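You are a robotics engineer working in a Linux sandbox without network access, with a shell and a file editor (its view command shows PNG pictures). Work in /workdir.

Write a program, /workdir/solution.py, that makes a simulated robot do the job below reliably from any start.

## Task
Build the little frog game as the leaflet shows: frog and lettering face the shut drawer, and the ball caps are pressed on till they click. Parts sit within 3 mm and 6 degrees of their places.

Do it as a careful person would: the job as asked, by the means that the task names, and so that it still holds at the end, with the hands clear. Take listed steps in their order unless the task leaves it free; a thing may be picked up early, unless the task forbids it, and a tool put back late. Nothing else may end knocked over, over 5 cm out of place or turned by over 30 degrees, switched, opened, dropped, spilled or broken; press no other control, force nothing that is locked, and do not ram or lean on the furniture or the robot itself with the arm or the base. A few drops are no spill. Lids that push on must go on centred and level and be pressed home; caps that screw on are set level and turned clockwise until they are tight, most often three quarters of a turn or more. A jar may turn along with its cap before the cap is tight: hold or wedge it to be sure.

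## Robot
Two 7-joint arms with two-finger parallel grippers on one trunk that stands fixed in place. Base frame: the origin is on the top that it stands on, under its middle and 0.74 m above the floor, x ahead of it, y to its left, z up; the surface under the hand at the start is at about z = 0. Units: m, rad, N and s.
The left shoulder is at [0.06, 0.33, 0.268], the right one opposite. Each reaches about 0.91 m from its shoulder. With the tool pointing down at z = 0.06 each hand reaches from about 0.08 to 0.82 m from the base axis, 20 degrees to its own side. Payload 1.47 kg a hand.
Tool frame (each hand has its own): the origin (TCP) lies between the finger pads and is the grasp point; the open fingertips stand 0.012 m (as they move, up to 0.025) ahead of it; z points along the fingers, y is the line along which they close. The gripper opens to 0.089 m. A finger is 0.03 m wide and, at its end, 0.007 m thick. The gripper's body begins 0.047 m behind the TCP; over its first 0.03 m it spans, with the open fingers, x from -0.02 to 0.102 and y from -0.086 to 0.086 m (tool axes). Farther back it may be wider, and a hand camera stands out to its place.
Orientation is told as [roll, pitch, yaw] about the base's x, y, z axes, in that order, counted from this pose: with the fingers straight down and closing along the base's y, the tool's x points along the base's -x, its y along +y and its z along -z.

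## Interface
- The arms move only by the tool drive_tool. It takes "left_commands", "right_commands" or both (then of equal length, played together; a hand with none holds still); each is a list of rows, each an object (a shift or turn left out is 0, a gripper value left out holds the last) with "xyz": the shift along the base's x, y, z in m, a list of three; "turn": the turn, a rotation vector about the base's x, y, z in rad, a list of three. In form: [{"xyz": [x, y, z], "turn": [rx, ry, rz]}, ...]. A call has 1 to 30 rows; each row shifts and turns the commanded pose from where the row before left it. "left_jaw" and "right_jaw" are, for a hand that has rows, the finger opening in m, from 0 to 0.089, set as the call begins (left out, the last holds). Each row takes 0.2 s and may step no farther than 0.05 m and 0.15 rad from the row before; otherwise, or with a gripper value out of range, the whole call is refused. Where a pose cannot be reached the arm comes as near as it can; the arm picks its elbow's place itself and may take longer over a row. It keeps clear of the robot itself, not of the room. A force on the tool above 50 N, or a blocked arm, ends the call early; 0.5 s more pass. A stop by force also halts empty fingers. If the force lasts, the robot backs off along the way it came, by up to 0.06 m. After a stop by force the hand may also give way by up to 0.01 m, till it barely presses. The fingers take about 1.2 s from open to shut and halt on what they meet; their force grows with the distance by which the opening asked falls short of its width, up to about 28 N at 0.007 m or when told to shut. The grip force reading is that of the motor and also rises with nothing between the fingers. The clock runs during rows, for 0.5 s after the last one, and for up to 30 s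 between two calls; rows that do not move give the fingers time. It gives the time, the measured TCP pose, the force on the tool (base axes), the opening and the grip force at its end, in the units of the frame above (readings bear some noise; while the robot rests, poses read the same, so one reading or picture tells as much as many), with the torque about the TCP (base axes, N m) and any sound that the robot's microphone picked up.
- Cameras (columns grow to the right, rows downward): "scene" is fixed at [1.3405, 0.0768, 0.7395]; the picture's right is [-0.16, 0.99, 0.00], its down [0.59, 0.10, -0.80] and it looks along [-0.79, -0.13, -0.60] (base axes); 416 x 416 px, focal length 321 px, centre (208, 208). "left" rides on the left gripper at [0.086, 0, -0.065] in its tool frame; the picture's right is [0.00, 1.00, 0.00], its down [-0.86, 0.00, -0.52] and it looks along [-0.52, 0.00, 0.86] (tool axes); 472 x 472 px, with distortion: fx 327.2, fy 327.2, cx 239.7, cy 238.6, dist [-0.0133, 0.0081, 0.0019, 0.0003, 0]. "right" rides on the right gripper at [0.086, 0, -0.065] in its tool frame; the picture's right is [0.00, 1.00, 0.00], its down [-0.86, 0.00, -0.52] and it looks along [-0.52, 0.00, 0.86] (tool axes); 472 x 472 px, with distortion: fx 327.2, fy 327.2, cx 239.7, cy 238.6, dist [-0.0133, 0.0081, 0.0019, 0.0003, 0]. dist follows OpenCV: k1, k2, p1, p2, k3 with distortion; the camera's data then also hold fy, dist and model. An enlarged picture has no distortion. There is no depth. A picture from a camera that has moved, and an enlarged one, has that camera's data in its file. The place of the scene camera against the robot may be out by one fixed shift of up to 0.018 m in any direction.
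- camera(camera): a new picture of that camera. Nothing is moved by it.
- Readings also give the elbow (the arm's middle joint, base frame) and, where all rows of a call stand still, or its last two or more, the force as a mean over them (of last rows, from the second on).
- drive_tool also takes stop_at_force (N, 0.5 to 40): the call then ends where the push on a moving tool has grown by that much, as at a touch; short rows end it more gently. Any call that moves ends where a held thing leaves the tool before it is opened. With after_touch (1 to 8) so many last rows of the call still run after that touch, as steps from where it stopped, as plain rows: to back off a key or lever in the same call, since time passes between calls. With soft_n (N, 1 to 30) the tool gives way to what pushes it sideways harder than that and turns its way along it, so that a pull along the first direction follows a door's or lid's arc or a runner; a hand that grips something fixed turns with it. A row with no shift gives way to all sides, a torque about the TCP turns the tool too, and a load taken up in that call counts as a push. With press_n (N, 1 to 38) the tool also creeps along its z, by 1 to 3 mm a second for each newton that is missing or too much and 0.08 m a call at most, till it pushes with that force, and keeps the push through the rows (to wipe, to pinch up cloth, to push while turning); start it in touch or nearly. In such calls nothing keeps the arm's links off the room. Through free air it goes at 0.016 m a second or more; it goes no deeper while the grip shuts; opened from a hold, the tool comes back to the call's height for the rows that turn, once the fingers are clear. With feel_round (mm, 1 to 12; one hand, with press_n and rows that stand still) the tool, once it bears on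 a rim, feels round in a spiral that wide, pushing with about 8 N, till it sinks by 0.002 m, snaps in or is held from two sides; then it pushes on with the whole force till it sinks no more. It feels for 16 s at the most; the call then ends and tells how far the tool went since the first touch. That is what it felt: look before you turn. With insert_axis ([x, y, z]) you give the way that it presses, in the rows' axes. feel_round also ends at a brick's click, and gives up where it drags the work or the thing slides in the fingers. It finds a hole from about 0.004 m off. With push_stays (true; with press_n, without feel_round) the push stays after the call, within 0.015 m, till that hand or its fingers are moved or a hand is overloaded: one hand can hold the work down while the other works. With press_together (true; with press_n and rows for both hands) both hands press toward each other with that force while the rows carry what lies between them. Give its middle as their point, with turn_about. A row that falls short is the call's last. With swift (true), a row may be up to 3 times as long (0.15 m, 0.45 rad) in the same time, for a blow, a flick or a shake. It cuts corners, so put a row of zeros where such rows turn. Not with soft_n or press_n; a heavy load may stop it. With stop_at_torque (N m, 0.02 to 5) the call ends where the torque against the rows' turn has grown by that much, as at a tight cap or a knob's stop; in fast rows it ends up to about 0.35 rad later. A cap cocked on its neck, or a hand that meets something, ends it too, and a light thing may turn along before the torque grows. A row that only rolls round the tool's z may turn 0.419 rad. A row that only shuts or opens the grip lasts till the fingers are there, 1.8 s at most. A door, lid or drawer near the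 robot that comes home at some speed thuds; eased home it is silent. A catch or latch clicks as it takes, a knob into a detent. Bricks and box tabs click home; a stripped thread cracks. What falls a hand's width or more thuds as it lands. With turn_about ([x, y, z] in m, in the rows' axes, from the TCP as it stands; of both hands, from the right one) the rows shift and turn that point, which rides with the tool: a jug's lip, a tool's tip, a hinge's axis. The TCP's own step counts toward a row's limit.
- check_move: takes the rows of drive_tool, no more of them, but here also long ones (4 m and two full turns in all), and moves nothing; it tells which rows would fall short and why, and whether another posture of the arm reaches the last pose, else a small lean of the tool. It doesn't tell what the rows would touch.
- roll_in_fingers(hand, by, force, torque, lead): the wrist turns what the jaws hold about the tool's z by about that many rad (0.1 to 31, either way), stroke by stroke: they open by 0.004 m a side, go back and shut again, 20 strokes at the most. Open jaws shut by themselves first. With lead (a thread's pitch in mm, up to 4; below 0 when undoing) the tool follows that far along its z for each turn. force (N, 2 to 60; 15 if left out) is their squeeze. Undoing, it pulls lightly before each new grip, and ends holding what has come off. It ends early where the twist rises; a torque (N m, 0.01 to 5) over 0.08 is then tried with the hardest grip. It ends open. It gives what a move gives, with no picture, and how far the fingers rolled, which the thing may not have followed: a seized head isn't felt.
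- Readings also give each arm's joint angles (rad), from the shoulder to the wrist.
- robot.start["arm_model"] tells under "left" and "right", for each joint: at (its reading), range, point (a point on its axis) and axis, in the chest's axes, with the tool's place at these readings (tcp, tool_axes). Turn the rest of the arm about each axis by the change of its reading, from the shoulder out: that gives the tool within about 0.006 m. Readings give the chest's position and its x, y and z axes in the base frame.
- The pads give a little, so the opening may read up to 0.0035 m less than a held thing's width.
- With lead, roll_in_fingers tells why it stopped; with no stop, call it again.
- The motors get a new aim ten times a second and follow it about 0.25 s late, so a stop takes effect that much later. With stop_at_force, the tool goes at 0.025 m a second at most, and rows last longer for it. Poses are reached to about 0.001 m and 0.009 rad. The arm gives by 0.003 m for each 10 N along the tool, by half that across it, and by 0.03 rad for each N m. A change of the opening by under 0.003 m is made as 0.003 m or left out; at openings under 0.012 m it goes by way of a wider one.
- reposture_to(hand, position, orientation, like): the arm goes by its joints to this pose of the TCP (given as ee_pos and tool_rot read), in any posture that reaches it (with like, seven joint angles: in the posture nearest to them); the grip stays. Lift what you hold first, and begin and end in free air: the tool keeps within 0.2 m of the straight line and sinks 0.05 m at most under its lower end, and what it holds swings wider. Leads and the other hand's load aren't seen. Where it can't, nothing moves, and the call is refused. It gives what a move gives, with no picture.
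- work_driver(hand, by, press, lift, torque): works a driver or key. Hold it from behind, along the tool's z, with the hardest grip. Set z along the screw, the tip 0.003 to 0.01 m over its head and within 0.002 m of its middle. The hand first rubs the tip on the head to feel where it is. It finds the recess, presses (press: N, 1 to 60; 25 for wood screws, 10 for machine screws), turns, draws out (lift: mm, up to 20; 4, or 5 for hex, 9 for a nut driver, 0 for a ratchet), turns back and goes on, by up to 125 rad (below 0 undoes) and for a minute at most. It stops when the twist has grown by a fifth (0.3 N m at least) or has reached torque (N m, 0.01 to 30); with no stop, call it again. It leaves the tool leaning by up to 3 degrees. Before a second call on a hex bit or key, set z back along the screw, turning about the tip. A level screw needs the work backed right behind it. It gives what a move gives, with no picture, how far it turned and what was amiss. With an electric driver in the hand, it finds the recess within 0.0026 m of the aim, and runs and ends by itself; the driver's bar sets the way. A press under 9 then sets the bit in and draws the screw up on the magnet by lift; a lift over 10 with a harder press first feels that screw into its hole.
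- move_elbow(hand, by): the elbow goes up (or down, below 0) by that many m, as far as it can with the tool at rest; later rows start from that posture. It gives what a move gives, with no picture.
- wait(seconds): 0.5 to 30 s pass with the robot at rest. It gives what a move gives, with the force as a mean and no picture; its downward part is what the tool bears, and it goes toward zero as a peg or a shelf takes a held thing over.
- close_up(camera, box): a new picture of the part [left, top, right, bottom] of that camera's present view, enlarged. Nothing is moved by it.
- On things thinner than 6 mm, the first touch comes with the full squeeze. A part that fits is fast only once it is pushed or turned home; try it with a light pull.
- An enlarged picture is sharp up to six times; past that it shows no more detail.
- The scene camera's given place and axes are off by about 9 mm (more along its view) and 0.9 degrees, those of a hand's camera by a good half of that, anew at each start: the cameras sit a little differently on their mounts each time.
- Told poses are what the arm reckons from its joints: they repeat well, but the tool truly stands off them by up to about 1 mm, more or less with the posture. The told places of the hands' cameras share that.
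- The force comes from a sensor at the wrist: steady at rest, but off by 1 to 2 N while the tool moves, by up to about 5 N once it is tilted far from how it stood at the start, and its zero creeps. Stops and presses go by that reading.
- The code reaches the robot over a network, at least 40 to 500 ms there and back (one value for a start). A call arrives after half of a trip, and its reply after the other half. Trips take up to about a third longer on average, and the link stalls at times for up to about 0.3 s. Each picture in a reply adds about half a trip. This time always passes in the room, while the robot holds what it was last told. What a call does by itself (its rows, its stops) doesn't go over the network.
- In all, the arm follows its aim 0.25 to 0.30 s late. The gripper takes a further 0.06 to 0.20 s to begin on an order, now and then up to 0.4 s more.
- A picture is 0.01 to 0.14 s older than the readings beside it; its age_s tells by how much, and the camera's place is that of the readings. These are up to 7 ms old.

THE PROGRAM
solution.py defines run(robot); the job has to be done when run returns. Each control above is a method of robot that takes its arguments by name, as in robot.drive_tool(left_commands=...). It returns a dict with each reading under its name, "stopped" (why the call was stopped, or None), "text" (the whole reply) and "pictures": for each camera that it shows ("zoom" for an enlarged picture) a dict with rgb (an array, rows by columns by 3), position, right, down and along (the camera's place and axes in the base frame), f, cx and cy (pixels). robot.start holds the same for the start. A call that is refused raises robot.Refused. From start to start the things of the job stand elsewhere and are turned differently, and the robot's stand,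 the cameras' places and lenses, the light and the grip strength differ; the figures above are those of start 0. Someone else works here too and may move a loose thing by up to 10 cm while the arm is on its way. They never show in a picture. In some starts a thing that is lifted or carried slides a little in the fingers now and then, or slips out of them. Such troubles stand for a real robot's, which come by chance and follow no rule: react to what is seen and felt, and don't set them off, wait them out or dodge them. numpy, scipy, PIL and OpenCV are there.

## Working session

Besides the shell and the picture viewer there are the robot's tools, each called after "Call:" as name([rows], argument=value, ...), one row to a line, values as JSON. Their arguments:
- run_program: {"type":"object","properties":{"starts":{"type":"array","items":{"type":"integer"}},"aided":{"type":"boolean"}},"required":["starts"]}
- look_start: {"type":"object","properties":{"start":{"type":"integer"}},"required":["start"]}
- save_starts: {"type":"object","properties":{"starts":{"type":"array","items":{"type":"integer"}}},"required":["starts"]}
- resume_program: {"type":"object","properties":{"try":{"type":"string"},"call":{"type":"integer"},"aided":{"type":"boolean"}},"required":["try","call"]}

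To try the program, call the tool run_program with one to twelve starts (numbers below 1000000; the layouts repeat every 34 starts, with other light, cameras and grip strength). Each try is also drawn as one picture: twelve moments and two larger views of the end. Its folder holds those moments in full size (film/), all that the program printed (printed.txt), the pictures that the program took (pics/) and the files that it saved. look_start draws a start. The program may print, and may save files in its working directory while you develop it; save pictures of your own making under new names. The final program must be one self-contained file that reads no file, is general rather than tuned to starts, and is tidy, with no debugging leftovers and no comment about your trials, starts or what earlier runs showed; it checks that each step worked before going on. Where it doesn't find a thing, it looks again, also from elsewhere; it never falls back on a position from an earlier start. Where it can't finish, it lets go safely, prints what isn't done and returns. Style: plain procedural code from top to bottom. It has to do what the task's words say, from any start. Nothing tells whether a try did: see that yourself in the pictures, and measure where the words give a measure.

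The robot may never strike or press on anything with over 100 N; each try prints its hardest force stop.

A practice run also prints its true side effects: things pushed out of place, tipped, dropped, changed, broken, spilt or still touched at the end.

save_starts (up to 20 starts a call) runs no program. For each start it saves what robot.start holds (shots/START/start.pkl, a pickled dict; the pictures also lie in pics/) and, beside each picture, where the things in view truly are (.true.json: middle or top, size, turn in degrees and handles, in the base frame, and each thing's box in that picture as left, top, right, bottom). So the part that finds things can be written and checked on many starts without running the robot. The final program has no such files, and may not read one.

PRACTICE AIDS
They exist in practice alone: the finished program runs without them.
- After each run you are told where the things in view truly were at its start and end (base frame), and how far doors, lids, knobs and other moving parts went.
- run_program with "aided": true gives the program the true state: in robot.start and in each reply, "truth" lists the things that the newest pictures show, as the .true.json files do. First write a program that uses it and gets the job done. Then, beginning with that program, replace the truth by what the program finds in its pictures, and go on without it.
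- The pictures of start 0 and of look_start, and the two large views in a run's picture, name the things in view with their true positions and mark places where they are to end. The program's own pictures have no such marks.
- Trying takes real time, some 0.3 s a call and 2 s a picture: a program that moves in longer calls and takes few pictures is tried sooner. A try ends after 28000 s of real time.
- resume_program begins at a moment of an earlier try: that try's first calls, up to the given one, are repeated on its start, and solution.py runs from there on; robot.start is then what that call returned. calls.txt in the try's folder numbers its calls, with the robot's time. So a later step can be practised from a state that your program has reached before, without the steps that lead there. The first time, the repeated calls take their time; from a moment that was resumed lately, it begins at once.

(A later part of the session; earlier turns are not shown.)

```bash
cd /workdir; cat src/80_handling.py
```

```text
# ---------------------------------------------------------------- picking up and putting down

# How freely a fit may move each of these, from hardly to far: (reach, leeway).
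BASE_TRIALS = [(3, (1.5, 1.5, 0.4, 0.002, 0.002, 0.008)), (8, (5, 5, 0.5, 0.002, 0.002, 0.03)), (25, on_table(25))]
HOLD_TRIALS = [(3, (0.5, 0.3, 0.4, 0.004, 0.01, 0.004)), (8, (4, 0.5, 4, 0.01, 0.15, 0.01)), (20, (10, 0.5, 10, 0.02, 0.4, 0.02))]
SEAT_TRIALS = [(4, (1, 1, 0.2, 0.004, 0.004, 0.015)), (8, (4, 4, 4, 0.1, 0.1, 0.1))]


def base_fit(name, views, trials):
    """The case or a rack as the views show it, or None if they don't."""
    pose = flat(*WORLD[name]['pose'][:2, 3], yaw_of(WORLD[name]['pose']))
    if name == 'case':
        body = best_fit(body_of(name, pose), views, others_than(name), trials)
    else:
        body = best_fit(filled(name, pose), views, others_than(name, *contents(name)), trials)
    trace('refit', name, views[0]['camera'], body['score'], sum(m['total'] for m in body['matches']), six(inv(pose) @ body['pose']))
    return body if body['score'] > 0.5 and sum(len(match['points']) for match in body['matches']) > 30 else None


def refit(name, views, trials=BASE_TRIALS[:2]):
    """Corrects the pose of the case or a rack, and so of all that is in it; tells whether it is seen there."""
    body = base_fit(name, views, trials)
    if body:
        move_base(name, body['pose'])
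    return bool(body)


def confirm(name):
    """Looks at a thing from where the hand is and corrects its pose. Gives the name of what isn't seen there, if any."""
    body = WORLD[name]
    if name == 'case':
        return None if refit(name, [look()]) else name
    if body.get('base'):
        views = [look()]
        base_seen = refit(body['base'], views)
        found = best_fit(body, views, others_than(name), SEAT_TRIALS[:1])
        trace('confirm', name, found['score'], six(inv(body['pose']) @ found['pose']))
        if found['score'] < (0.4 if base_seen else 0.65):
            return name if base_seen else body['base']
        body.update(pose=found['pose'], seat=inv(WORLD[body['base']]['pose']) @ found['pose'])
        return None
    middle, radius = extent(body)
    starts = turned([centred(body)], (0, -12, 12, -24, 24, -36, 36))
    found = locate(body['kind'], [look('right', middle, radius + 25)], others_than(name), middle, 20, starts)
    trace('confirm', name, found['merit'], found['score'], six(inv(body['pose']) @ found['pose']))
    if found['merit'] < 0.6:
        return name
    body['pose'] = found['pose']
    return None


def apart(first, second):
    """How far the same thing at two poses lies from itself, at the most."""
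    return norm(corners_of(first) - corners_of(second), axis=1).max()


def approach(name, choose):
    """Brings the open hand round a thing, with the grasp that choose gives for where it lies."""
    for _ in range(6):
        grasp = choose()
        if not grasp:
            return None
        trace('grasp', name, grasp['cost'], six(inv(grasp['hold'])), grasp['jaw'])
        ARM['used'].append((name, inv(grasp['hold'])))
        planned = dict(WORLD[name])
        travel(planned['pose'] @ inv(grasp['hold']) @ shift(z=-STAND_OFF), grasp['jaw'])
        lost = confirm(name)
        if lost:
            find_again(lost)
        elif apart(planned, WORLD[name]) < 8:
            goal = WORLD[name]['pose'] @ inv(grasp['hold'])
            if not drive([goal @ shift(z=15 - STAND_OFF), goal], stop_at_force=5) and at(goal):
                return grasp
            drive([goal @ shift(z=-STAND_OFF)])
    raise Failed(f'the hand could not get at the {name}')


def take(name, choose):
    """Grips a thing; gives the grasp, or None if there is none."""
    for _ in range(4):
        grasp = approach(name, choose)
        if not grasp:
            return None
        set_jaw(0)
        if grasp.get('rough') and ARM['width'] > 8:
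            grasp['width'] = ARM['width']
        if abs(ARM['width'] - grasp['width']) < 3.5:
            error = inv(ARM['tool']) @ WORLD[name]['pose'] @ inv(grasp['hold'])
            ARM.update(held=name, hold=shift(error[0, 3], 0, error[2, 3]) @ grasp['hold'], grasp=grasp, heard='')
            WORLD[name]['base'] = None
            return grasp
        let_go(grasp['jaw'], STAND_OFF)
    raise Failed(f'the {name} could not be gripped')


def let_go(width, back=55):
    if ARM['held']:
        move_base(ARM['held'], held_body()['pose'])
        ARM['held'] = None
    set_jaw(width)
    drive([ARM['tool'] @ shift(z=-back)], pace=15, stop_at_force=15)


def check_grip():
    if abs(ARM['width'] - ARM['grasp']['width']) > 0.5 * ARM['grasp']['width'] or 'left the tool' in (ARM['reading']['stopped'] or ''):
        raise Failed(f"the {ARM['held']} slipped from the fingers")


def lift():
    drive([shift(z=25) @ ARM['tool']], stop_at_force=15)
    check_grip()


def measure_hold(views, trials=HOLD_TRIALS, enough=0.55):
    """Finds the held part, which may have slid or turned between the pads; short of a good enough fit, it searches widely."""
    part, others, tool = held_body(), others_than(), ARM['tool']
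    views = [dict(view, screens=view['screens'][:-1]) for view in views]
    best = best_fit(part, views, others, trials, tool, 0.15)
    trace('hold', len(views), best['score'], six(inv(tool) @ best['pose'] @ inv(part['pose']) @ tool))
    if best['score'] < enough:
        pads = tool @ shift(z=finger_tip(ARM['width']) - 12)
        slides = [pads @ shift(x, 0, z) @ spin(turn * Y_AXIS) @ inv(pads)
                  for x, z in ((0, 0), (-9, 0), (9, 0), (0, 9)) for turn in np.linspace(-0.6, 0.6, 9)]
        slid = max((fit(dict(part, pose=slide @ part['pose']), views, others, *HOLD_TRIALS[1], tool, 0.15) for slide in slides),
                   key=lambda found: found['score'])
        trace('hold wide', slid['score'], six(inv(tool) @ slid['pose'] @ inv(part['pose']) @ tool))
        best = slid if slid['score'] > best['score'] + 0.15 else best
    if best['score'] < 0.35:
        raise Failed(f"the {ARM['held']} isn't seen in the hand")
    ARM['hold'] = inv(tool) @ best['pose']


def inspect_hold():
    """Shows the held part broadside to the scene camera, which then sees any slide that the hand's camera can't."""
    place = WORLD['case']['pose'][:3, 3]
    sight = told_eye(ARM['start']['pictures']['scene'])[:3, 3] - place
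    poses = [raised(upright(*place, np.arctan2(sight[1], sight[0]) + turn * DEG), 130) for turn in (90, -90, 60, -60, 120, -120)]
    points, boxes = obstacles(), moving_boxes()
    for pose in [shift(z=rise) @ pose for rise in (0, 40, 80, 120) for pose in poses]:
        _, room, chain = (each[0] for each in postures([pose]))
        if room > 0.05 and gap_at(points, pose, chain, boxes, 30) > 25:
            travel(pose)
            break
    middle, radius = extent(held_body())
    measure_hold([look(), look('scene', middle, radius + 40)], enough=0.85)


def views_at(base):
    """Views of the held part at the case or rack that it is to go in, lined up with that; none if that has gone."""
    own = look()
    middle, radius = extent(held_body())
    seen = ARM['held'] != 'drawer' and refit(base, [own])
    if seen:
        scene = look('scene', middle - [0, 0, 25], radius + 60)
        found = base_fit(base, [scene], [(4, (3, 3, 0.01, 1e-4, 1e-4, 1e-4))])
    else:
        scene = look('scene', extent(WORLD[base])[0], 1.7 * extent(WORLD[base])[1])
        found = base_fit(base, [scene], BASE_TRIALS)
        if not found:
            return []
        if apart(body_of(base, found['pose']), WORLD[base]) > 2:
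            move_base(base, found['pose'])
    if found:
        scene['centre'] = scene['centre'] + project(scene, carry(found['pose'] @ inv(WORLD[base]['pose']), middle)) - project(scene, middle)
    return [own, scene] if found else [own]


def follow(way, beyond, force):
    """Moves the held part slowly along a straight way and a little beyond, till it meets something."""
    ahead = unit(way[-1][:3, 3] - way[0][:3, 3])
    drive([pose @ inv(ARM['hold']) for pose in (shift(*ahead * 5) @ way[0], shift(*ahead * beyond) @ way[-1])], 2.5, stop_at_force=force)
    check_grip()
    trace('follow', six(inv(way[-1]) @ held_body()['pose']))


def shortfall(way):
    """How far the held part stands before the end of a way."""
    return (way[-1] - held_body()['pose'])[:3, 3] @ unit(way[-1][:3, 3] - way[0][:3, 3])


def present_grasp():
    return dict(ARM['grasp'], hold=ARM['hold'])


def hover(name, base, inspected):
    """Brings the held part to the start of its way in, as measured there. Gives that way.

    A flat part may be seen only edge on there, so a seeming slide is checked broadside.
    """
    for _ in range(6):
        pair = best_pair([present_grasp()], ways_in(name, base), obstacles())
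        if not pair:
            raise Failed(f'the {name} has no way in as it is held')
        planned = WORLD[base]['pose']
        travel(pair['way'][0] @ inv(ARM['hold']))
        views = views_at(base)
        if not views:
            find_again(base)
            continue
        before = held_body()
        measure_hold(views, *((HOLD_TRIALS[:1], 0.35) if inspected else ()))
        way = [WORLD[base]['pose'] @ inv(planned) @ pose for pose in pair['way']]
        if not inspected and before['kind'] not in ('drawer', 'cap') and apart(before, held_body()) > 4:
            inspect_hold()
            inspected = True
        elif apart(held_body(), dict(before, pose=way[0])) < 9:
            return way
    raise Failed(f'the {name} could not be lined up')


def press_cap(way):
    """Presses the held cap on to its pin; tells whether it clicked. One that stays silent is let settle and gripped anew."""
    down = [0, 0, -1]
    if shortfall(way) > 3 and 'snap' not in ARM['heard']:
        stay(2, press_n=18, feel_round=5, insert_axis=down)
    for force in (12, 20, 28, 38, 1, 20, 38):
        if 'snap' not in ARM['heard'] and shortfall(way) < 3:
            stay(8, press_n=force, insert_axis=down)
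            if force == 1:
                set_jaw(ARM['width'] + 6)
                set_jaw(0)
            check_grip()
    trace('pressed', shortfall(way), ARM['heard'])
    return 'snap' in ARM['heard']


NUDGES = [(0, 0)] * 3 + [(-1.3, 0), (1.3, 0), (0, 1.3), (0, -1.3), (0, 0), (1.6, 1.6), (-1.6, -1.6), (1.6, -1.6), (-1.6, 1.6)]


def put_in(name, base='case'):
    """Lowers or slides the held part in and lets go; where it catches, it is measured and lined up anew."""
    kind = WORLD[name]['kind']
    for attempt, (x, y) in enumerate(NUDGES[2:] if kind == 'drawer' else NUDGES):
        inspected = attempt in (1, 4, 8) and kind != 'drawer'
        if inspected:
            inspect_hold()
        way = hover(name, base, inspected)
        nudge = shift(*WORLD[base]['pose'][:3, :3] @ ((y, 0, x) if kind == 'drawer' else (x, y, 0)))
        follow([nudge @ pose for pose in way], *((0, 4) if kind == 'drawer' else (3, 5)))
        seat = inv(WORLD[base]['pose']) @ way[-1]
        drop = seat[2, 3] - seats(name, base)[0][2, 3]
        seat = shift(0, -shortfall(way) * (kind == 'drawer'), -drop) @ seat
        if kind == 'drawer':
            went_in = seat[1, 3] > -245
        else:
            went_in = press_cap(way) if kind == 'cap' else shortfall(way) < min(3, 6.5 - drop)
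        if went_in:
            let_go(ARM['grasp']['width'] + 8)
            WORLD[name].update(base=base, seat=seat, pose=WORLD[base]['pose'] @ seat, pressed=True)
            return
        stay(1)
        drive([way[0] @ inv(ARM['hold'])], pace=15, stop_at_force=20)
        check_grip()
    raise Failed(f'the {name} would not go in')


def set_down(pose):
    """Lays the held part on the table."""
    name, way = ARM['held'], way_down(pose)[0][1]
    travel(way[0] @ inv(ARM['hold']))
    with contextlib.suppress(Failed):
        measure_hold([look()])
    follow(way, 3, 3)
    let_go(ARM['grasp']['jaw'])
    if name == 'frog' and pose[2, 2] < 0.99:
        find_again(name)


def rack_pair(name, choices):
    """The best of the grasps for putting a part back into its rack, if it has come out of one."""
    body = WORLD[name]
    return 'rack' in body and not body.get('base') and best_pair(choices, ways_in(name, body['rack']), obstacles(name))


def move_aside(name, kept_free):
    """Puts a part back into its rack, or else lays it down at a handy place."""
    def choose():
        body, points = WORLD[name], obstacles(name)
        choices = pickable(name, body['pose'], points)
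        pair = rack_pair(name, choices)
        if pair:
            return dict(pair, racked=True)
        pose = place_aside(name, choices, kept_free)
        if pose is not None:
            return best_pair(choices, way_down(pose), points)
        return next((dict(rough, rough=True) for rough in pickable(name, body['pose'], points, rough_pinches(body))), None)

    grasp = take(name, choose)
    if not grasp:
        raise Failed(f'there is no way to move the {name}')
    lift()
    if grasp.get('racked'):
        put_in(name, WORLD[name]['rack'])
    elif grasp.get('rough'):
        lay_anywhere(kept_free)
        find_again(name)
    else:
        set_down(grasp['way'][-1])


def lay_anywhere(kept_free=None):
    """Lowers what the hand holds on to a free place of the table, whichever way up it is, and lets go."""
    name = ARM['held']
    spot = free_spots(name, corners_of(WORLD['case']) if kept_free is None else kept_free)[0]
    tool = upright(*spot, 0, azimuth(spot) + PI)
    travel(shift(z=35 - lowest(tool, *moving_boxes())) @ tool)
    drive([shift(z=finger_tip(ARM['width']) + 2) @ tool], 2.5, stop_at_force=3)
    let_go(min(89, ARM['width'] + 14))
    WORLD[name]['lost'] = True


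def free_hand():
    """After a mishap: puts away what the hand still holds, or looks for what has fallen out of it."""
    name = ARM['held']
    set_jaw(0)
    if name == 'case':
        let_go(ARM['grasp']['jaw'])
    elif ARM['width'] < 2.5:
        WORLD[name].update(pose=held_body()['pose'], lost=True, pressed='snap' in ARM['heard'])
        ARM['held'] = None
        find_again(name)
    elif ARM['grasp'].get('stubborn') and WORLD[name]['kind'] not in ('back', 'side'):
        lay_anywhere()
    else:
        ARM['grasp']['stubborn'] = True
        inspect_hold()
        if rack_pair(name, [present_grasp()]):
            return put_in(name, WORLD[name]['rack'])
        pose = None if WORLD[name]['kind'] in ('back', 'side') else place_aside(name, [present_grasp()], corners_of(WORLD['case']))
        if pose is None:
            raise Failed(f'there is no place for the {name}')
        set_down(pose)
```

```bash
cd /workdir; cat src/90_steps.py src/70_grasps.py
```

```text
# ---------------------------------------------------------------- the steps of the leaflet

def check_case():
    """Measures the case anew from above."""
    for _ in visits(lookout(WORLD['case']['pose'][:3, 3], turn) for turn in (140, 220, 60)):
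        if refit('case', [look()], BASE_TRIALS[2:]) and not confirm('case'):
            return calibrate_scene()
        find_again('case')
    raise Failed('the case could not be measured')


def walk_case(path):
    start = path[0]
    grasp = take('case', lambda: walking_grasp(path) if apart(WORLD['case'], body_of('case', start)) < 12 else None)
    if grasp:
        post = inv(grasp['hold'])[:3, 3]
        drive([pose @ inv(ARM['hold']) for pose in strokes_along(grasp['path'], post)], stop_at_force=22)
        let_go(grasp['jaw'])
    check_case()


def clear_lane():
    """Moves small parts and the case till the drawer has a free way in."""
    for _ in range(10):
        path, in_way = plan_lane()
        trace('lane', len(path), six(inv(path[0]) @ path[-1]), in_way)
        if not in_way and len(path) == 1:
            return
        for name in in_way:
            move_aside(name, swept_area(path))
        if len(path) > 1:
            walk_case(path)
        else:
            check_case()
    raise Failed('the way for the drawer could not be cleared')


def fetch(name):
    """Picks a part up so that it can go in; where no grasp allows that, it is first put down at a better place."""
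    for _ in range(4):
        if name == 'drawer':
            clear_lane()
        if take(name, lambda: grasp_for(name, ways_in(name))):
            return lift()
        move_aside(name, corners_of(WORLD['case']))
    raise Failed(f'no grasp was found for the {name}')


def shut_drawer():
    """Eases the drawer shut, with the open fingers against its front on both sides of the knob."""
    def choose():
        way = [WORLD['drawer']['pose'], WORLD['case']['pose'] @ seats('drawer')[0]]
        return grasp_for('drawer', [(0, way)], pinches=PINCHES['knob'])

    grasp = approach('drawer', choose)
    if not grasp:
        raise Failed("the drawer's front is out of reach")
    shut = WORLD['case']['pose'] @ seats('drawer')[0]
    drive([shut @ shift(y=-6) @ inv(grasp['hold'])], 3, stop_at_force=5)
    drive([shut @ shift(y=12) @ inv(grasp['hold'])], 1, stop_at_force=3)
    trace('shut', six(inv(shut) @ ARM['tool'] @ grasp['hold']))
    back = shift(*-15 * shut[:3, 1]) @ ARM['tool']
    drive([back, back @ shift(z=-STAND_OFF)], 15)
    WORLD['drawer'].update(seat=seats('drawer')[0], pose=shut)


def at_seat(name):
    """Whether a part, as last seen, is in its place in the case."""
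    body, case = WORLD[name], WORLD['case']['pose']
    return any(norm(body['pose'][:3, 3] - (case @ seat)[:3, 3]) < 2.6 and norm(turn_between(body['pose'], case @ seat)) < 9 * DEG
               for seat in seats(name))


def seen_near_seat(name, views, trials):
    """Corrects the pose of a part in the case; tells whether the views show it."""
    body = WORLD[name]
    found = best_fit(body, views, others_than(name), trials, WORLD['case']['pose'])
    trace('seat', name, len(views), found['score'], sum(m['total'] for m in found['matches']), six(inv(body['pose']) @ found['pose']))
    if found['score'] > 0.5:
        body.update(pose=found['pose'], seat=inv(WORLD['case']['pose']) @ found['pose'])
    return found['score'] > 0.5


def check_seat(name, views):
    """Makes sure that a part sits in its place, with a closer look where the views leave a doubt."""
    body, planned = WORLD[name], WORLD[name]['seat']
    if seen_near_seat(name, views, SEAT_TRIALS[:1]) and at_seat(name):
        return
    trace('DOUBT', name)
    body.update(seat=planned, pose=WORLD['case']['pose'] @ planned)
    middle, radius = extent(body)
    views = close_views(middle, radius + 70)
    if not refit('case', views[:-1] or views):
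        check_case()
    trials = SEAT_TRIALS + [(40, (2, 40, 0.5, 0.004, 0.004, 0.02))] * (name == 'drawer')
    if not seen_near_seat(name, views, trials):
        find_again(name)
    note_base(name)
    if not at_seat(name):
        raise Failed(f"the {name} isn't in its place")


def note_base(name):
    """Counts a part as being in the case, or not, by where it was last seen. A cap counts only once it was pressed on."""
    body = WORLD[name]
    seat = inv(WORLD['case']['pose']) @ body['pose']
    if name == 'drawer':
        inside = abs(seat[0, 3]) < 6 and -260 < seat[1, 3] < -100 and abs(yaw_of(seat)) < 0.1
    else:
        inside = at_seat(name) and (body['kind'] != 'cap' or body.get('pressed'))
    body.update(base='case' if inside else None, seat=seat, pressed=inside)


def fit_part(name):
    """Does one step of the leaflet; after any mishap it takes stock and tries again."""
    body, trouble = WORLD[name], None
    for _ in range(12):
        try:
            if ARM['held']:
                free_hand()
            if body.get('lost'):
                find_again(name)
            if not body.get('base'):
                note_base(name)
            if body['base'] != 'case':
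                fetch(name)
                put_in(name)
            if name == 'drawer' and not at_seat(name):
                shut_drawer()
            views = [look()]
            refit('case', views)
            return check_seat(name, views)
        except (Failed, ARM['robot'].Refused) as mishap:
            trace('TROUBLE', mishap)
            trouble = mishap
    raise Failed(trouble)


def inspect_game():
    """Looks the finished game over; gives the parts that aren't in their places."""
    views = close_views(*extent(WORLD['case']))
    refit('case', views[:-1] or views)
    amiss = []
    for name in PARTS:
        try:
            check_seat(name, views)
        except Failed:
            amiss.append(name)
    return amiss


def clear_hand():
    """Lets go of anything that is still held, and takes the hand up and away."""
    for release in (free_hand, lay_anywhere):
        if ARM['held']:
            with contextlib.suppress(Failed, ARM['robot'].Refused):
                release()
    with contextlib.suppress(Failed, ARM['robot'].Refused):
        travel(raised(ARM['tool'], 300))


def run(robot):
    begin(robot)
    to_do = list(PARTS)
    try:
        survey()
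        for _ in range(3):
            while to_do:
                fit_part(to_do[0])
                to_do.pop(0)
            to_do = inspect_game()
            if not to_do:
                break
    except (Failed, robot.Refused) as trouble:
        print(f'Stopped: {trouble}.')
    clear_hand()
    print('Not done: ' + ', '.join(to_do) + '.' if to_do else 'The game is built.')


# ---------------------------------------------------------------- choosing grasps

# Where the fingers may pinch: the point, the closing axis, the width there, how far the tips go past the point, and a cost.
PINCHES = {
    'case': [((s * 109, 99, 148), axis, 22, (14,), 0) for s in SIDES for axis in (X_AXIS, Y_AXIS)],
    'drawer': ([((s * 34, y, 22), X_AXIS, 5, (11,), abs(y - 60) / 300) for s in SIDES for y in (30, 55, 85, 115, 145)]
               + [((s * 95.5, 80, 22), X_AXIS, 5, (14,), 1.5) for s in SIDES] + [((0, 192.5, 22), Y_AXIS, 5, (14,), 2)]),
    'knob': [((0, -27, 19), X_AXIS, 22, (8,), 0)],
    'frog': ([((0, y, 6), X_AXIS, 46, (4, 2, 0), abs(y) / 30) for y in (0, -17, 17)]
             + [((0, 10, 21), X_AXIS, 45, (12, 8, 4), 0.8), ((0, -3, 22), Y_AXIS, 63, (12, 6), 1.5)]
             + [((x, 0, 5), Y_AXIS, 58, (8, 4, 1), 1 + abs(x) / 30) for x in (0, -12, 12)]),
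    'bridge': [((0, 0, 41), Y_AXIS, 12, (10, 6), 0), ((0, 0, 10), X_AXIS, 58, (4, 2, 0), 0.5), ((0, 0, 16), X_AXIS, 58, (3, 1, -1), 0.7)],
    'post': [((0, 0, 26), X_AXIS, 12, (10, 6, 3, 0), 0), ((0, 0, 26), Y_AXIS, 18, (10, 6, 3, 0), 0.2), ((0, 0, 15), Z_AXIS, 50, (4,), 2)],
    'wheel': [((0, 0, 0), axis, 28.7, (13, 9, 5, 0), 0) for axis in (Y_AXIS, Z_AXIS)] + [((0, 0, 0), X_AXIS, 62, (8, 5), 0.5)],
    'back': [((0, 0, 108), Y_AXIS, 6, (16, 10), 0)],
    'side': [((20, 0, 56), Y_AXIS, 6, (16, 10), 0)],
    'cap': [((0, 0, 18), axis, 25, (11, 8, 5), 0) for axis in (X_AXIS, Y_AXIS)] + [((0, 0, 17.5), Z_AXIS, 35, (10, 7), 0.5)]}
STAND_OFF = 70.0  # how far from a part the hand stops for its last look


def rough_pinches(body):
    """Pinches across a part as it lies, from every side. They do for moving it, but it may turn as the fingers shut."""
    middle, pinches = extent(body)[0], []
    for yaw in range(0, 180, 15):
        across = inv(flat(*middle[:2], yaw * DEG, middle[2])) @ body['pose']
        spans = corners_of(dict(body, pose=across))[:, 0]
        point = carry(inv(across), ((spans.min() + spans.max()) / 2, 0, 0))
        pinches += [(point, across[0, :3], np.ptp(spans), (9, 5, 2), np.ptp(spans) / 40)] * int(np.ptp(spans) < 75)
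    return pinches


def grasps(pinches):
    """All the ways to lay the fingers on a part: (cost, the tool's pose in the part's frame, width)."""
    found = []
    for point, axis, width, bites, cost in pinches:
        across = unit(np.cross(axis, np.eye(3)[np.argmin(abs(axis))]))
        start = frame(np.c_[across, axis, np.cross(across, axis)], point)
        for flip, pitch, (rank, bite), aside in itertools.product((0, PI), range(0, 360, 15), enumerate(bites), (0, -6, 6, -11, 11)):
            tool = start @ spin(pitch * DEG * Y_AXIS) @ spin(flip * Z_AXIS) @ shift(aside, 0, bite - finger_tip(width))
            found.append((cost + 0.15 * rank + (aside / 18) ** 2, tool, width))
    return found


def arm_paths(paths):
    """For each list of tool poses: the poses, the joints' places, and the least room to the arm's limits."""
    paths = np.array(paths)
    joints, room, chains = (each.reshape(*paths.shape[:2], *each.shape[1:]) for each in postures(paths.reshape(-1, 4, 4)))
    return zip(paths, chains, np.where(np.ptp(joints[..., 6], axis=1) < 1.5, room.min(1), -1))


def free_room(points, path, chains, boxes, least, enough):
    """The gap that hand and arm keep from the points along a path, counted up to what is enough."""
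    gap = enough
    for pose, chain in zip(path, chains):
        if gap > least:
            gap = gap_at(points, pose, chain, boxes, gap + 1e-3)
    return gap


def around(points, pose):
    """The points that a hand at this pose, or the arm, could come near."""
    return points[(norm(points[:, :2] - pose[:2, 3], axis=1) < 300) | (points[:, 2] > 100)]


def pickable(name, pose, points, pinches=None):
    """The grasps with which the hand can come to a part that lies so and lift it, the cheapest first.

    A grasp that was used again and again costs more, so that another one gets its turn.
    """
    kind, points = WORLD[name]['kind'], around(points, pose)
    options = [each for each in grasps(PINCHES[kind] if pinches is None else pinches)
               if pose[2, :3] @ each[1][:3, 2] < -np.cos(62 * DEG) and lowest(pose @ each[1], *hand_boxes(each[2])) > 1.2]
    paths = [[pose @ tool @ shift(z=-back) for back in (0, STAND_OFF / 2, STAND_OFF)] + [shift(z=25) @ pose @ tool] for _, tool, _ in options]
    used = [tool for part, tool in ARM['used'] if part == name]
    found = []
    for (cost, tool, width), (path, chains, room) in zip(options, arm_paths(paths) if paths else []):
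        if room > 0 and all(box_gap(SKINS[kind], tool @ shift(z=-back), *hand_boxes(width + play), 2) > 1.5 for back, play in ((0, 4), (20, 8))):
            for play in (14, 8):
                gap = free_room(points, path, chains, hand_boxes(width, play), 2, 10)
                if gap > 2:
                    cost += np.arccos(min(1, -path[0][2, 2])) ** 2 + (10 - gap) / 16 + (14 - play) / 20 + max(0, 0.2 - room) * 2
                    cost += 0.5 * max(0, sum(norm(turn_between(tool, old)) < 0.4 and norm(tool[:3, 3] - old[:3, 3]) < 20 for old in used) - 2)
                    found.append(dict(cost=cost, hold=inv(tool), width=width, jaw=width + play))
                    break
    return sorted(found, key=lambda grasp: grasp['cost'])


def best_pair(choices, ways, points):
    """The cheapest grasp and way for which hand and arm have room. A way is (cost, the part's poses in turn).

    The hand likes to point down, and to have its camera on the upper side.
    """
    if not choices:
        return None
    rises = np.einsum('gij,wj->giw', [grasp['hold'][:3, :3] for grasp in choices], [poses[-1][2, :3] for _, poses in ways])
    costs = np.add.outer([grasp['cost'] for grasp in choices], [cost for cost, _ in ways])
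    costs += np.arccos(np.clip(-rises[:, 2], -1, 1)) ** 2 + 0.7 * np.maximum(0, -rises[:, 0])
    order = [(i, j) for i, j in zip(*np.unravel_index(np.argsort(costs, axis=None), costs.shape)) if rises[i, 2, j] < 0.05]
    best = None
    for first in range(0, min(len(order), 3000), 60):
        batch = [(costs[i, j], choices[i], ways[j][1]) for i, j in order[first:first + 60]]
        paths = [[pose @ inv(grasp['hold']) for pose in poses[::-1]] for _, grasp, poses in batch]
        paths = [path + [path[0] @ shift(z=-25), path[0] @ shift(z=-55)] for path in paths]
        for (cost, grasp, poses), (path, chains, room) in zip(batch, arm_paths(paths)):
            if best and cost > best['cost'] - 0.1:
                return best
            if room > 0 and lowest(path[0], *hand_boxes(grasp['width'])) > 1.2:
                gap = free_room(points, path, chains, hand_boxes(grasp['width'], 6), 1.3, 8)
                cost += (8 - gap) / 10 + max(0, 0.2 - room) * 2
                if gap > 1.3 and (not best or cost < best['cost']):
                    best = dict(grasp, cost=cost, way=poses)
    return best


def seats(name, base='case'):
    """The poses, in the frame of the case or of its rack, in which a part counts as put in."""
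    if base != 'case':
        return [WORLD[name]['slot'] @ spin(yaw * Z_AXIS) for yaw in (0, PI)]
    kind, side = WORLD[name]['kind'], 1 if name.endswith('2') else -1
    return {'drawer': [shift(0, -110, FLOOR)],
            'frog': [shift(0, 2, DECK)],
            'bridge': [flat(side * 68, 2, yaw, DECK) for yaw in (0, PI)],
            'post': [flat(side * 26, -64, yaw, DECK) for yaw in (0, PI)],
            'wheel': [flat(0, -64, yaw, DECK + 29.4) @ spin(roll * DEG * X_AXIS) for yaw in (0, PI) for roll in range(0, 360, 10)],
            'back': [shift(0, 99, DECK)],
            'side': [flat(side * 109, 0, PI / 2, DECK)],
            'cap': [flat(side * 110, 100, yaw * DEG, TALL_TOP) for yaw in range(0, 360, 15)]}[kind]


# How far over its seat a part first meets the case, and how far over it the hand may let go.
ENTRY = {'frog': 9, 'bridge': 10, 'post': 10, 'wheel': 13, 'back': TALL_TOP - DECK, 'side': TALL_TOP - DECK, 'cap': 9}
LET_GO = {'drawer': (1.5,), 'frog': (0, 2, 4), 'bridge': (0, 2.5, 5), 'post': (0, 4), 'cap': (1,)}
HOVER = 12.0


def ways_in(name, base='case'):
    """The ways of a part into the case, or back into its rack. The drawer is carried in for a part of its length."""
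    kind, pose = WORLD[name]['kind'], WORLD[base]['pose']
    if kind == 'drawer':
        return [((out / 110) ** 3, [pose @ seats(name)[0] @ shift(0, -y, LET_GO[kind][0]) for y in np.linspace(195 + HOVER, out, 4)])
                for out in range(55, 140, 15)]
    entry = ENTRY[kind] if base == 'case' else 18
    facing_in = lambda seat: (1 - seat[:2, 0] @ unit(seat[:2, 3])) / 4 if kind == 'cap' else 0
    return [(facing_in(seat) + rank / 2, [pose @ shift(z=height) @ seat for height in np.linspace(entry + HOVER, drop, 3)])
            for seat in seats(name, base) for rank, drop in enumerate(LET_GO.get(kind, (0,)))]


def way_down(pose):
    return [(0, [shift(z=height) @ pose for height in (30, 15, 0)])]


def grasp_for(name, ways, pose=None, pinches=None):
    """The best grasp of a part, where it lies or at the given pose, for one of the ways."""
    points = obstacles(name)
    return best_pair(pickable(name, WORLD[name]['pose'] if pose is None else pose, points, pinches), ways, points)


def free_spots(name, kept_free):
    """Places between the known things, and so on the table, where a part has room; the handiest first."""
    points = obstacles(name)
    grid = level_grid((*WORKPLACE, 0), 520, 20).reshape(-1, 3)[:, :2]
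    grid = grid[(spatial.Delaunay(points[points[:, 2] < 10][::5, :2]).find_simplex(grid) >= 0) & (grid[:, 0] > 170)]
    gaps = spatial.cKDTree(points[:, :2]).query(grid)[0] - extent(WORLD[name])[1]
    spare = spatial.cKDTree(kept_free[:, :2]).query(grid)[0] - extent(WORLD[name])[1]
    costs = ((norm(grid - ARM['shoulder'][:2], axis=1) - 470) / 200) ** 2 + np.maximum(0, 1 - gaps / 90) * 2
    chosen = []
    for k in np.argsort(costs):
        if min(gaps[k], spare[k]) > 20 and len(chosen) < 8 and all(norm(grid[k] - spot) > 50 for spot in chosen):
            chosen.append(grid[k])
    return chosen


# A frog that can't be set down upright is let go leaning, so that it settles on its plate, or else laid on its side or face.
FROG_UPS = [(0, 0, 1), (0, -0.25, 1), (0, 0.25, 1), (0, -0.55, 1), (0, 0.55, 1), (0.35, 0, 1), (-0.35, 0, 1), (1, 0, -0.1), (-1, 0, -0.1), (0, 1, 0.15)]


def place_aside(name, choices, kept_free):
    """A pose on the table to which one of the grasps takes a part, and from which it can then go in if there is such a one."""
    body, points, found = WORLD[name], obstacles(name), []
    ups = {'wheel': [Y_AXIS, Z_AXIS, -Y_AXIS, -Z_AXIS], 'frog': FROG_UPS}.get(body['kind']) or UPS.get(body['kind'], [Z_AXIS])
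    for up, spot, yaw in itertools.product(ups, free_spots(name, kept_free), np.arange(0, 360, 45) * DEG):
        pose = flat(*spot, yaw) @ resting(body['kind'], up)
        if len(found) < 24 and best_pair(choices, way_down(pose), points):
            if grasp_for(name, ways_in(name), pose):
                return pose
            found.append(pose)
    return found[0] if found else None
```

```bash
cd /workdir; cat src/60_survey.py src/75_lane.py
```

```text
# ---------------------------------------------------------------- surveying the table

FREE = (8, 8, 8, 0.02, 0.02, 0.05)
REACHES = {'case': 130, 'drawer': 80, 'board rack': 90, 'peg rack': 110, 'back': 60, 'side': 60}  # from a spot of colour to the middle
# Where the hand looks over the table from: bearing and distance from the shoulder, and which way it faces from that bearing.
SWEEP = [(-5, 520, -115), (15, 400, -140), (15, 540, -30), (50, 480, 100),
         (75, 430, 40), (35, 560, -60), (30, 330, 170), (-20, 400, 60), (0, 600, 30), (40, 400, -100)]


def upright(x, y, z, heading):
    """The tool pointing down, with its camera looking along the heading."""
    return flat(x, y, heading, z) @ DOWN


def azimuth(place):
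    return np.arctan2(*(place[:2] - ARM['shoulder'][:2])[::-1])


def lookout(place, turn):
    """A pose high up from which the hand's camera sees a place, facing that many degrees from the arm's own way."""
    heading = azimuth(place) + turn * DEG
    return raised(upright(*carry(flat(*place[:2], heading), (-90, 0, 310)), heading), CRUISE)


def sweep_poses():
    return [upright(*carry(flat(*ARM['shoulder'][:2], bearing * DEG), (radius, 0, 400)), (bearing + turn) * DEG)
            for bearing, radius, turn in SWEEP]


def visits(poses):
    """Takes the hand to each of the poses in turn; an empty hand leaves out those that it can't get to."""
    for pose in poses:
        try:
            travel(pose, None if ARM['held'] else 89)
        except Failed:
            if ARM['held']:
                raise
        else:
            yield pose


def close_views(middle, radius):
    """Enlarged views of a place, from three sides and from the scene camera."""
    views = [look('right', middle, radius) for _ in visits(lookout(middle, turn) for turn in (60, 180, 300))]
    return views + [look('scene', middle, radius)]


def calibrate(camera, fits, pose, leeway):
    """Finds how the camera truly sits from fits of the case in single views; gives the case's pose and the worst misfit."""
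    matches = [body['matches'][0] for body in fits]
    mount = MOUNT[camera]
    priors = np.r_[[12 if camera == 'scene' else 5] * 3, [0.012] * 3, leeway, ([0.3] * 3 + [0.001] * 3) * len(fits)]

    def errors(values):
        sixes = (values * priors).reshape(-1, 6)
        eyes = [match['view']['told'] @ twist(slop) @ mount @ twist(sixes[0]) for match, slop in zip(matches, sixes[2:])]
        pixels = [misses(match, pose @ twist(sixes[1]), eye) / match['grain'] for match, eye in zip(matches, eyes)]
        return np.concatenate([np.arcsinh(np.concatenate(pixels)), values])

    values = optimize.least_squares(errors, np.zeros(len(priors)), max_nfev=40).x
    sixes = (values * priors).reshape(-1, 6)
    MOUNT[camera] = mount @ twist(sixes[0])
    return pose @ twist(sixes[1]), abs(values[12:]).max()


def best_spot(kind, views, others):
    found = [locate(kind, views, others, spot, REACHES.get(kind, 30)) for spot in spots(kind, views, others, 3)]
    return max(found, key=lambda body: body['merit'], default=dict(merit=0))


def calibrate_hand(case):
    """Looks at the case from all round. Gives the views, or None if they don't agree on its place."""
    views, fits = [], []
    for turn, aside in ((60, 0), (180, 80), (180, -80), (300, 0)):
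        heading = azimuth(case['pose'][:3, 3]) + turn * DEG
        travel(upright(*carry(flat(*case['pose'][:2, 3], heading), (-70, aside, 280)), heading), jaw=89)
        views.append(look())
        if not fits:
            case = locate('case', views, [], case['pose'][:3, 3], 160)
        fits.append(fit(case, views[-1:], [], 20, FREE))
        if fits[-1]['score'] < 0.7:
            return None
    pose, misfit = calibrate('right', fits, case['pose'], (10, 10, 0.15, 0.0005, 0.0005, 0.05))
    if misfit > 5:
        MOUNT['right'] = np.eye(4)
        return None
    WORLD['case'] = body_of('case', flat(*pose[:2, 3], yaw_of(pose)))
    return views


def calibrate_scene():
    case = WORLD['case']
    for zoom in (1.8, 1.05):
        middle, radius = extent(case)
        view = look('scene', middle, zoom * radius)
        seen = case
        if zoom > 1.5:
            seen = locate('case', [view], [], middle, 80)
            seen['pose'] = flat(*seen['pose'][:2, 3], yaw_of(case['pose']))
        seen = fit(seen, [view], others_than('case'), 10, (20, 20, 20, 0.02, 0.02, 0.03))
        if seen['score'] > 0.5:
            calibrate('scene', [seen], case['pose'], [0.01] * 3 + [1e-4] * 3)


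def stereo_points(views):
    """Places of the features that pairs of views share."""
    finder = cv2.SIFT_create(contrastThreshold=0.02)
    features = [finder.detectAndCompute(view['rgb'].mean(2).astype(np.uint8), None) for view in views]
    points = [np.zeros((0, 3))]
    for i, j in itertools.combinations(range(len(views)), 2):
        if min(len(features[i][0]), len(features[j][0])) < 2:
            continue
        pairs = [a for a, b in cv2.BFMatcher().knnMatch(features[i][1], features[j][1], k=2) if a.distance < 0.8 * b.distance]
        first, one = rays(views[i], np.array([features[i][0][a.queryIdx].pt for a in pairs]).reshape(-1, 2))
        second, two = rays(views[j], np.array([features[j][0][a.trainIdx].pt for a in pairs]).reshape(-1, 2))
        across = np.cross(one, two)
        depth = (np.cross(second - first, two) * across).sum(1) / ((across ** 2).sum(1) + 1e-9)
        good = (abs(unit(across) @ (second - first)) < 2.5) & (norm(across, axis=1) > 0.12) & (depth > 100) & (depth < 900)
        points.append((first + one * depth[:, None])[good])
    return np.vstack(points)


def find_leaflet(views):
    """The leaflet is the leaning plane that holds the most features."""
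    points = stereo_points(views)
    points = points[(points[:, 2] > 20) & (points[:, 2] < 270)]
    best = np.zeros(0, bool), None
    for yaw in np.arange(360) * DEG if len(points) else []:
        backs = points @ [-np.sin(yaw), np.cos(yaw), -LEAN]
        near = abs(backs - backs[:, None]) < 4
        if near.sum(1).max() > best[0].sum():
            best = near[near.sum(1).argmax()], yaw
    if best[0].sum() > 50 and np.ptp(points[best[0], 2]) > 100:
        along, back, up = carry(flat(0, 0, -best[1]), points[best[0]]).T
        slope, foot = np.polyfit(along, back - LEAN * up, 1)
        middle = np.quantile(along, [0.01, 0.99]).mean()
        WORLD['leaflet'] = body_of('leaflet', flat(0, 0, best[1]) @ flat(middle, foot + slope * middle, slope))


def find_things(views):
    """Adds what is still unknown and is seen in the views to the world."""
    if 'leaflet' not in WORLD:
        find_leaflet(views)
    for kind in ('drawer', 'board rack', 'peg rack', 'frog'):
        body = best_spot(kind, views, others_than()) if kind not in WORLD else dict(merit=0)
        if body['merit'] > 0.5:
            WORLD[kind] = body_of(kind, body['pose'])
            for part, slot in SLOTS.get(kind, []):
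                WORLD[new_name(part)] = dict(body_of(part, body['pose'] @ slot), base=kind, seat=slot, rack=kind, slot=slot)
    reds = [max((locate(kind, views, others_than(), spot, 20) for kind in ('cap', 'wheel')), key=lambda body: body['merit'])
            for spot in spots('cap', views, others_than(), 6)]
    for body in sorted(reds, key=lambda body: -body['merit']):
        if body['merit'] > 0.5 and new_name(body['kind']) and all(norm(extent(body)[0] - extent(other)[0]) > 22 for other in others_than()):
            WORLD[new_name(body['kind'])] = body_of(body['kind'], body['pose'])


def new_name(kind):
    return next((name for name in PARTS if name.split()[0] == kind and name not in WORLD), None)


def find_case():
    """Finds the case and, by it, how the cameras sit. Gives the hand's views of it."""
    for pose in sweep_poses()[:5]:
        case = best_spot('case', [look('scene'), look()], others_than())
        views = calibrate_hand(case) if case['merit'] > 0.4 else None
        if views:
            calibrate_scene()
            return views
        travel(pose)
    raise Failed('the case was not found')


def survey():
    park_left_arm()
    views = find_case()
    for count, _ in enumerate(visits(sweep_poses()), 1):
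        views.append(look())
        if count >= 4 and count % 2 == 0:
            find_things(views)
            if all(name in WORLD for name in PARTS + ['leaflet']):
                return
    missing = [name for name in PARTS if name not in WORLD]
    if missing:
        raise Failed('not found: ' + ', '.join(missing))


def ground_for(name):
    """The things that a part may come to lie on."""
    return [WORLD[base] for base in ('case', 'drawer', 'peg rack', 'board rack') if base != name]


def examine(name, spot):
    """Looks closely at a place for a part that may lie there any way up, or as it last stood."""
    kind, reach = WORLD[name]['kind'], REACHES.get(WORLD[name]['kind'], 25)
    rests = [shift(z=levels(spot, ground_for(name))) @ resting(kind, up) for up in UPS.get(kind, []) + tumbles(kind)]
    starts = turned(rests, range(0, 360, 15)) + [centred(WORLD[name])]
    return locate(kind, close_views(spot, extent(WORLD[name])[1] + reach + 10), others_than(name), spot, reach, starts, fallen=True)


def find_again(name):
    """Looks for a thing that isn't where it was: round its last place first, then all over the table."""
    kind, near = WORLD[name]['kind'], extent(WORLD[name])[0] * [1, 1, 0]
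    others, views, tried = others_than(name, *contents(name)), [], []
    for _ in visits([lookout(near, turn) for turn in (120, 240, 40)] + [raised(pose, CRUISE) for pose in sweep_poses()]):
        views += [look()] + ([look('scene', near, 330)] if len(views) < 3 else [])
        if name in PARTS[1:]:
            fresh = [spot for spot in spots(kind, views, others, 12, ground_for(name), 0.05) if all(norm(spot - old) > 20 for old in tried)]
            tried += fresh[:1]
            body = examine(name, fresh[0]) if fresh else dict(merit=0)
        else:
            body = best_spot(kind, views, others)
        if body['merit'] > 0.62:
            WORLD[name].update(base=None, lost=False)
            move_base(name, body['pose'])
            return
    raise Failed(f'the {name} was not found again')


# ---------------------------------------------------------------- making room for the drawer

def patch(xs, ys):
    """Points all over a level rectangle."""
    spans = [np.linspace(*ends, int(np.ptp(ends) / 22) + 2) for ends in (xs, ys)]
    return np.array(list(itertools.product(*spans, [0])))


FOOTPRINT = patch((-120, 120), (-110, 110))
LANE = np.vstack([patch((-108, 108), (-326, -110)), patch((-11, 11), (-350, -326))])  # what the drawer sweeps on its way in


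def gaps_to(names, area, offsets, yaws):
    """The gap between the named things and an area of the case, for each turn and each shift of the case."""
    cell, middle = 4.0, WORLD['case']['pose'][:2, 3]
    free = np.ones((320, 320), bool)
    for name in names:
        for piece in WORLD[name]['pieces']:
            ring = cv2.convexHull(np.round((carry(WORLD[name]['pose'], piece['corners'])[:, :2] - middle) / cell + 160).astype(np.int32))
            cv2.fillConvexPoly(free.view(np.uint8), ring, 0)
    distance = ndimage.distance_transform_edt(free).T * cell if not free.all() else np.full(free.shape, 999.0)
    cells = [np.round((offsets[..., None, :] + carry(flat(0, 0, yaw), area)[:, :2]) / cell + 160).astype(int) for yaw in yaws]
    return np.array([distance[each[..., 0], each[..., 1]].min(-1) for each in cells])


def cheapest_walks(weights):
    """Walks over a grid of turns and shifts from its middle: the cost of each cell, and the cell before it."""
    numbers = np.arange(weights.size).reshape(weights.shape)
    starts, ends, costs = [], [], []
    for step in set(itertools.product((-1, 0, 1), repeat=3)) - {(0, 0, 0)}:
        here, there = (tuple(slice(max(0, -s * k), size - max(0, s * k)) for k, size in zip(step, weights.shape)) for s in (1, -1))
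        starts.append(numbers[here].ravel())
        ends.append(numbers[there].ravel())
        costs.append(weights[there].ravel() * norm(np.multiply(step, (1.3, 1, 1))))
    graph = sparse.csr_matrix((np.concatenate(costs), (np.concatenate(starts), np.concatenate(ends))))
    return sparse.csgraph.dijkstra(graph, indices=weights.size // 2, return_predecessors=True)


def plan_lane():
    """Finds a pose of the case, its present one if that will do, at which the drawer can go in.

    Gives the case's poses on the way there, and the small parts that have to make room.
    """
    case = WORLD['case']['pose']
    small = [name for name in PARTS[1:] if not WORLD[name].get('base') and not WORLD[name].get('lost')]
    fixed = [name for name in WORLD if name not in PARTS + ['case']]
    offsets, yaws = level_grid((0, 0, 0), 180, 10)[..., :2], yaw_of(case) + np.arange(-36, 37) * 5 * DEG
    poses = lambda numbers: [flat(*case[:2, 3] + offsets[i, j], yaws[k]) for k, i, j in zip(*np.unravel_index(numbers, swept.shape))]
    swept, lane = gaps_to(fixed + ['drawer'], FOOTPRINT, offsets, yaws), gaps_to(fixed, LANE, offsets, yaws)
    start = swept.size // 2
    weights = 1 + 3 * np.maximum(0, 3 - swept / 10) ** 2 + 1000 * (swept < min(16, swept.flat[start]))
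    weights += 3 * (gaps_to(small, FOOTPRINT, offsets, yaws) < 20)
    costs, before = cheapest_walks(weights)
    costs = costs.reshape(swept.shape) + sum(15 * (gaps_to([name], LANE, offsets, yaws) < 12) for name in small)
    costs += np.maximum(0, 35 - lane) + np.maximum(0, 40 - swept) / 2
    for point, least, most in (((0, -240, 0), 280, 680), ((-110, 100, 0), 240, 690), ((110, 100, 0), 240, 690)):
        places = case[:2, 3] + offsets + np.array([carry(flat(0, 0, yaw), point)[:2] for yaw in yaws])[:, None, None]
        radius = norm(places - ARM['shoulder'][:2], axis=-1)
        costs += np.maximum(0, np.maximum(least + 30 - radius, radius - most + 30)) ** 2 / 40
    staying = costs.flat[start] - 60 if lane.flat[start] >= 8 else np.inf
    costs[lane < 20] = np.inf
    costs.flat[start] = staying
    choices, refused = pickable('drawer', WORLD['drawer']['pose'], obstacles('drawer')), []
    for goal in np.argsort(costs, axis=None)[:20000]:
        cell = np.array(np.unravel_index(goal, costs.shape))
        if costs.flat[goal] > 1000 or len(refused) > 40:
            break
        if any(abs(cell - other).max() < 3 for other in refused):
            continue
        numbers = [goal]
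        while numbers[0] != start:
            numbers.insert(0, before[numbers[0]])
        path = poses(numbers)
        area = spatial.cKDTree(swept_area(path)[:, :2])
        in_way = [name for name in small if area.query(corners_of(WORLD[name])[:, :2])[0].min() < (16 if goal == start else 26)]
        move_base('case', path[-1])
        grasp = best_pair(choices, ways_in('drawer'), obstacles('drawer', *in_way))
        move_base('case', case)
        if grasp and (goal == start or grasp['cost'] < 4):
            return path, in_way
        refused.append(cell)
    raise Failed('there is no room to slide the drawer in')


def swept_area(path):
    """Points all over where the case goes on its path, and the drawer after it."""
    return np.vstack([carry(pose, FOOTPRINT) for pose in path[1:]] + [carry(path[-1], LANE)])


def strokes_along(path, post):
    """Poses of the case along a path, shuffled to and fro in line with the post by which it is held.

    A grip on a post can't twist the heavy case while it stands, but it can while it slides.
    """
    opposite, along, poses = -post * [1, 1, 0], unit(post * [1, 1, 0]), []
    for first, second in zip(path, path[1:]):
        turn = turn_between(first, second)[2]
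        count = int(max(abs(turn) / (1.25 * DEG), norm(np.cross(carry(inv(first) @ second, opposite) - opposite, along)) / 2.5) + 0.99)
        for share in np.linspace(0, 1, max(count, 1) + 1)[1:]:
            pose = flat(*first[:2, 3] + share * (second - first)[:2, 3], yaw_of(first) + share * turn)
            poses.append(pose @ shift(*along * (6 if len(poses) % 2 else -6)))
    return poses + [path[-1]]


def walking_grasp(path):
    """The grasp on a tall post that follows the most of the path, with that part of the path."""
    points, best = obstacles('case'), None
    for grasp in pickable('case', WORLD['case']['pose'], points):
        if grasp['hold'][2, 2] < -0.99:
            tools = [pose @ inv(grasp['hold']) for pose in path]
            joints, room, chains = postures(tools)
            good = (room > 0.08) & (abs(np.diff(joints[:, 6], prepend=joints[0, 6])) < 1)
            good &= [gap_at(points, tool, chain, hand_boxes(grasp['jaw']), 20) > 15 for tool, chain in zip(tools, chains)]
            count = np.argmin(np.r_[good, False])
            if count > 1 and (not best or (count, room[:count].min()) > best['worth']):
                best = dict(grasp, worth=(count, room[:count].min()), path=path[:count])
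    return best
```

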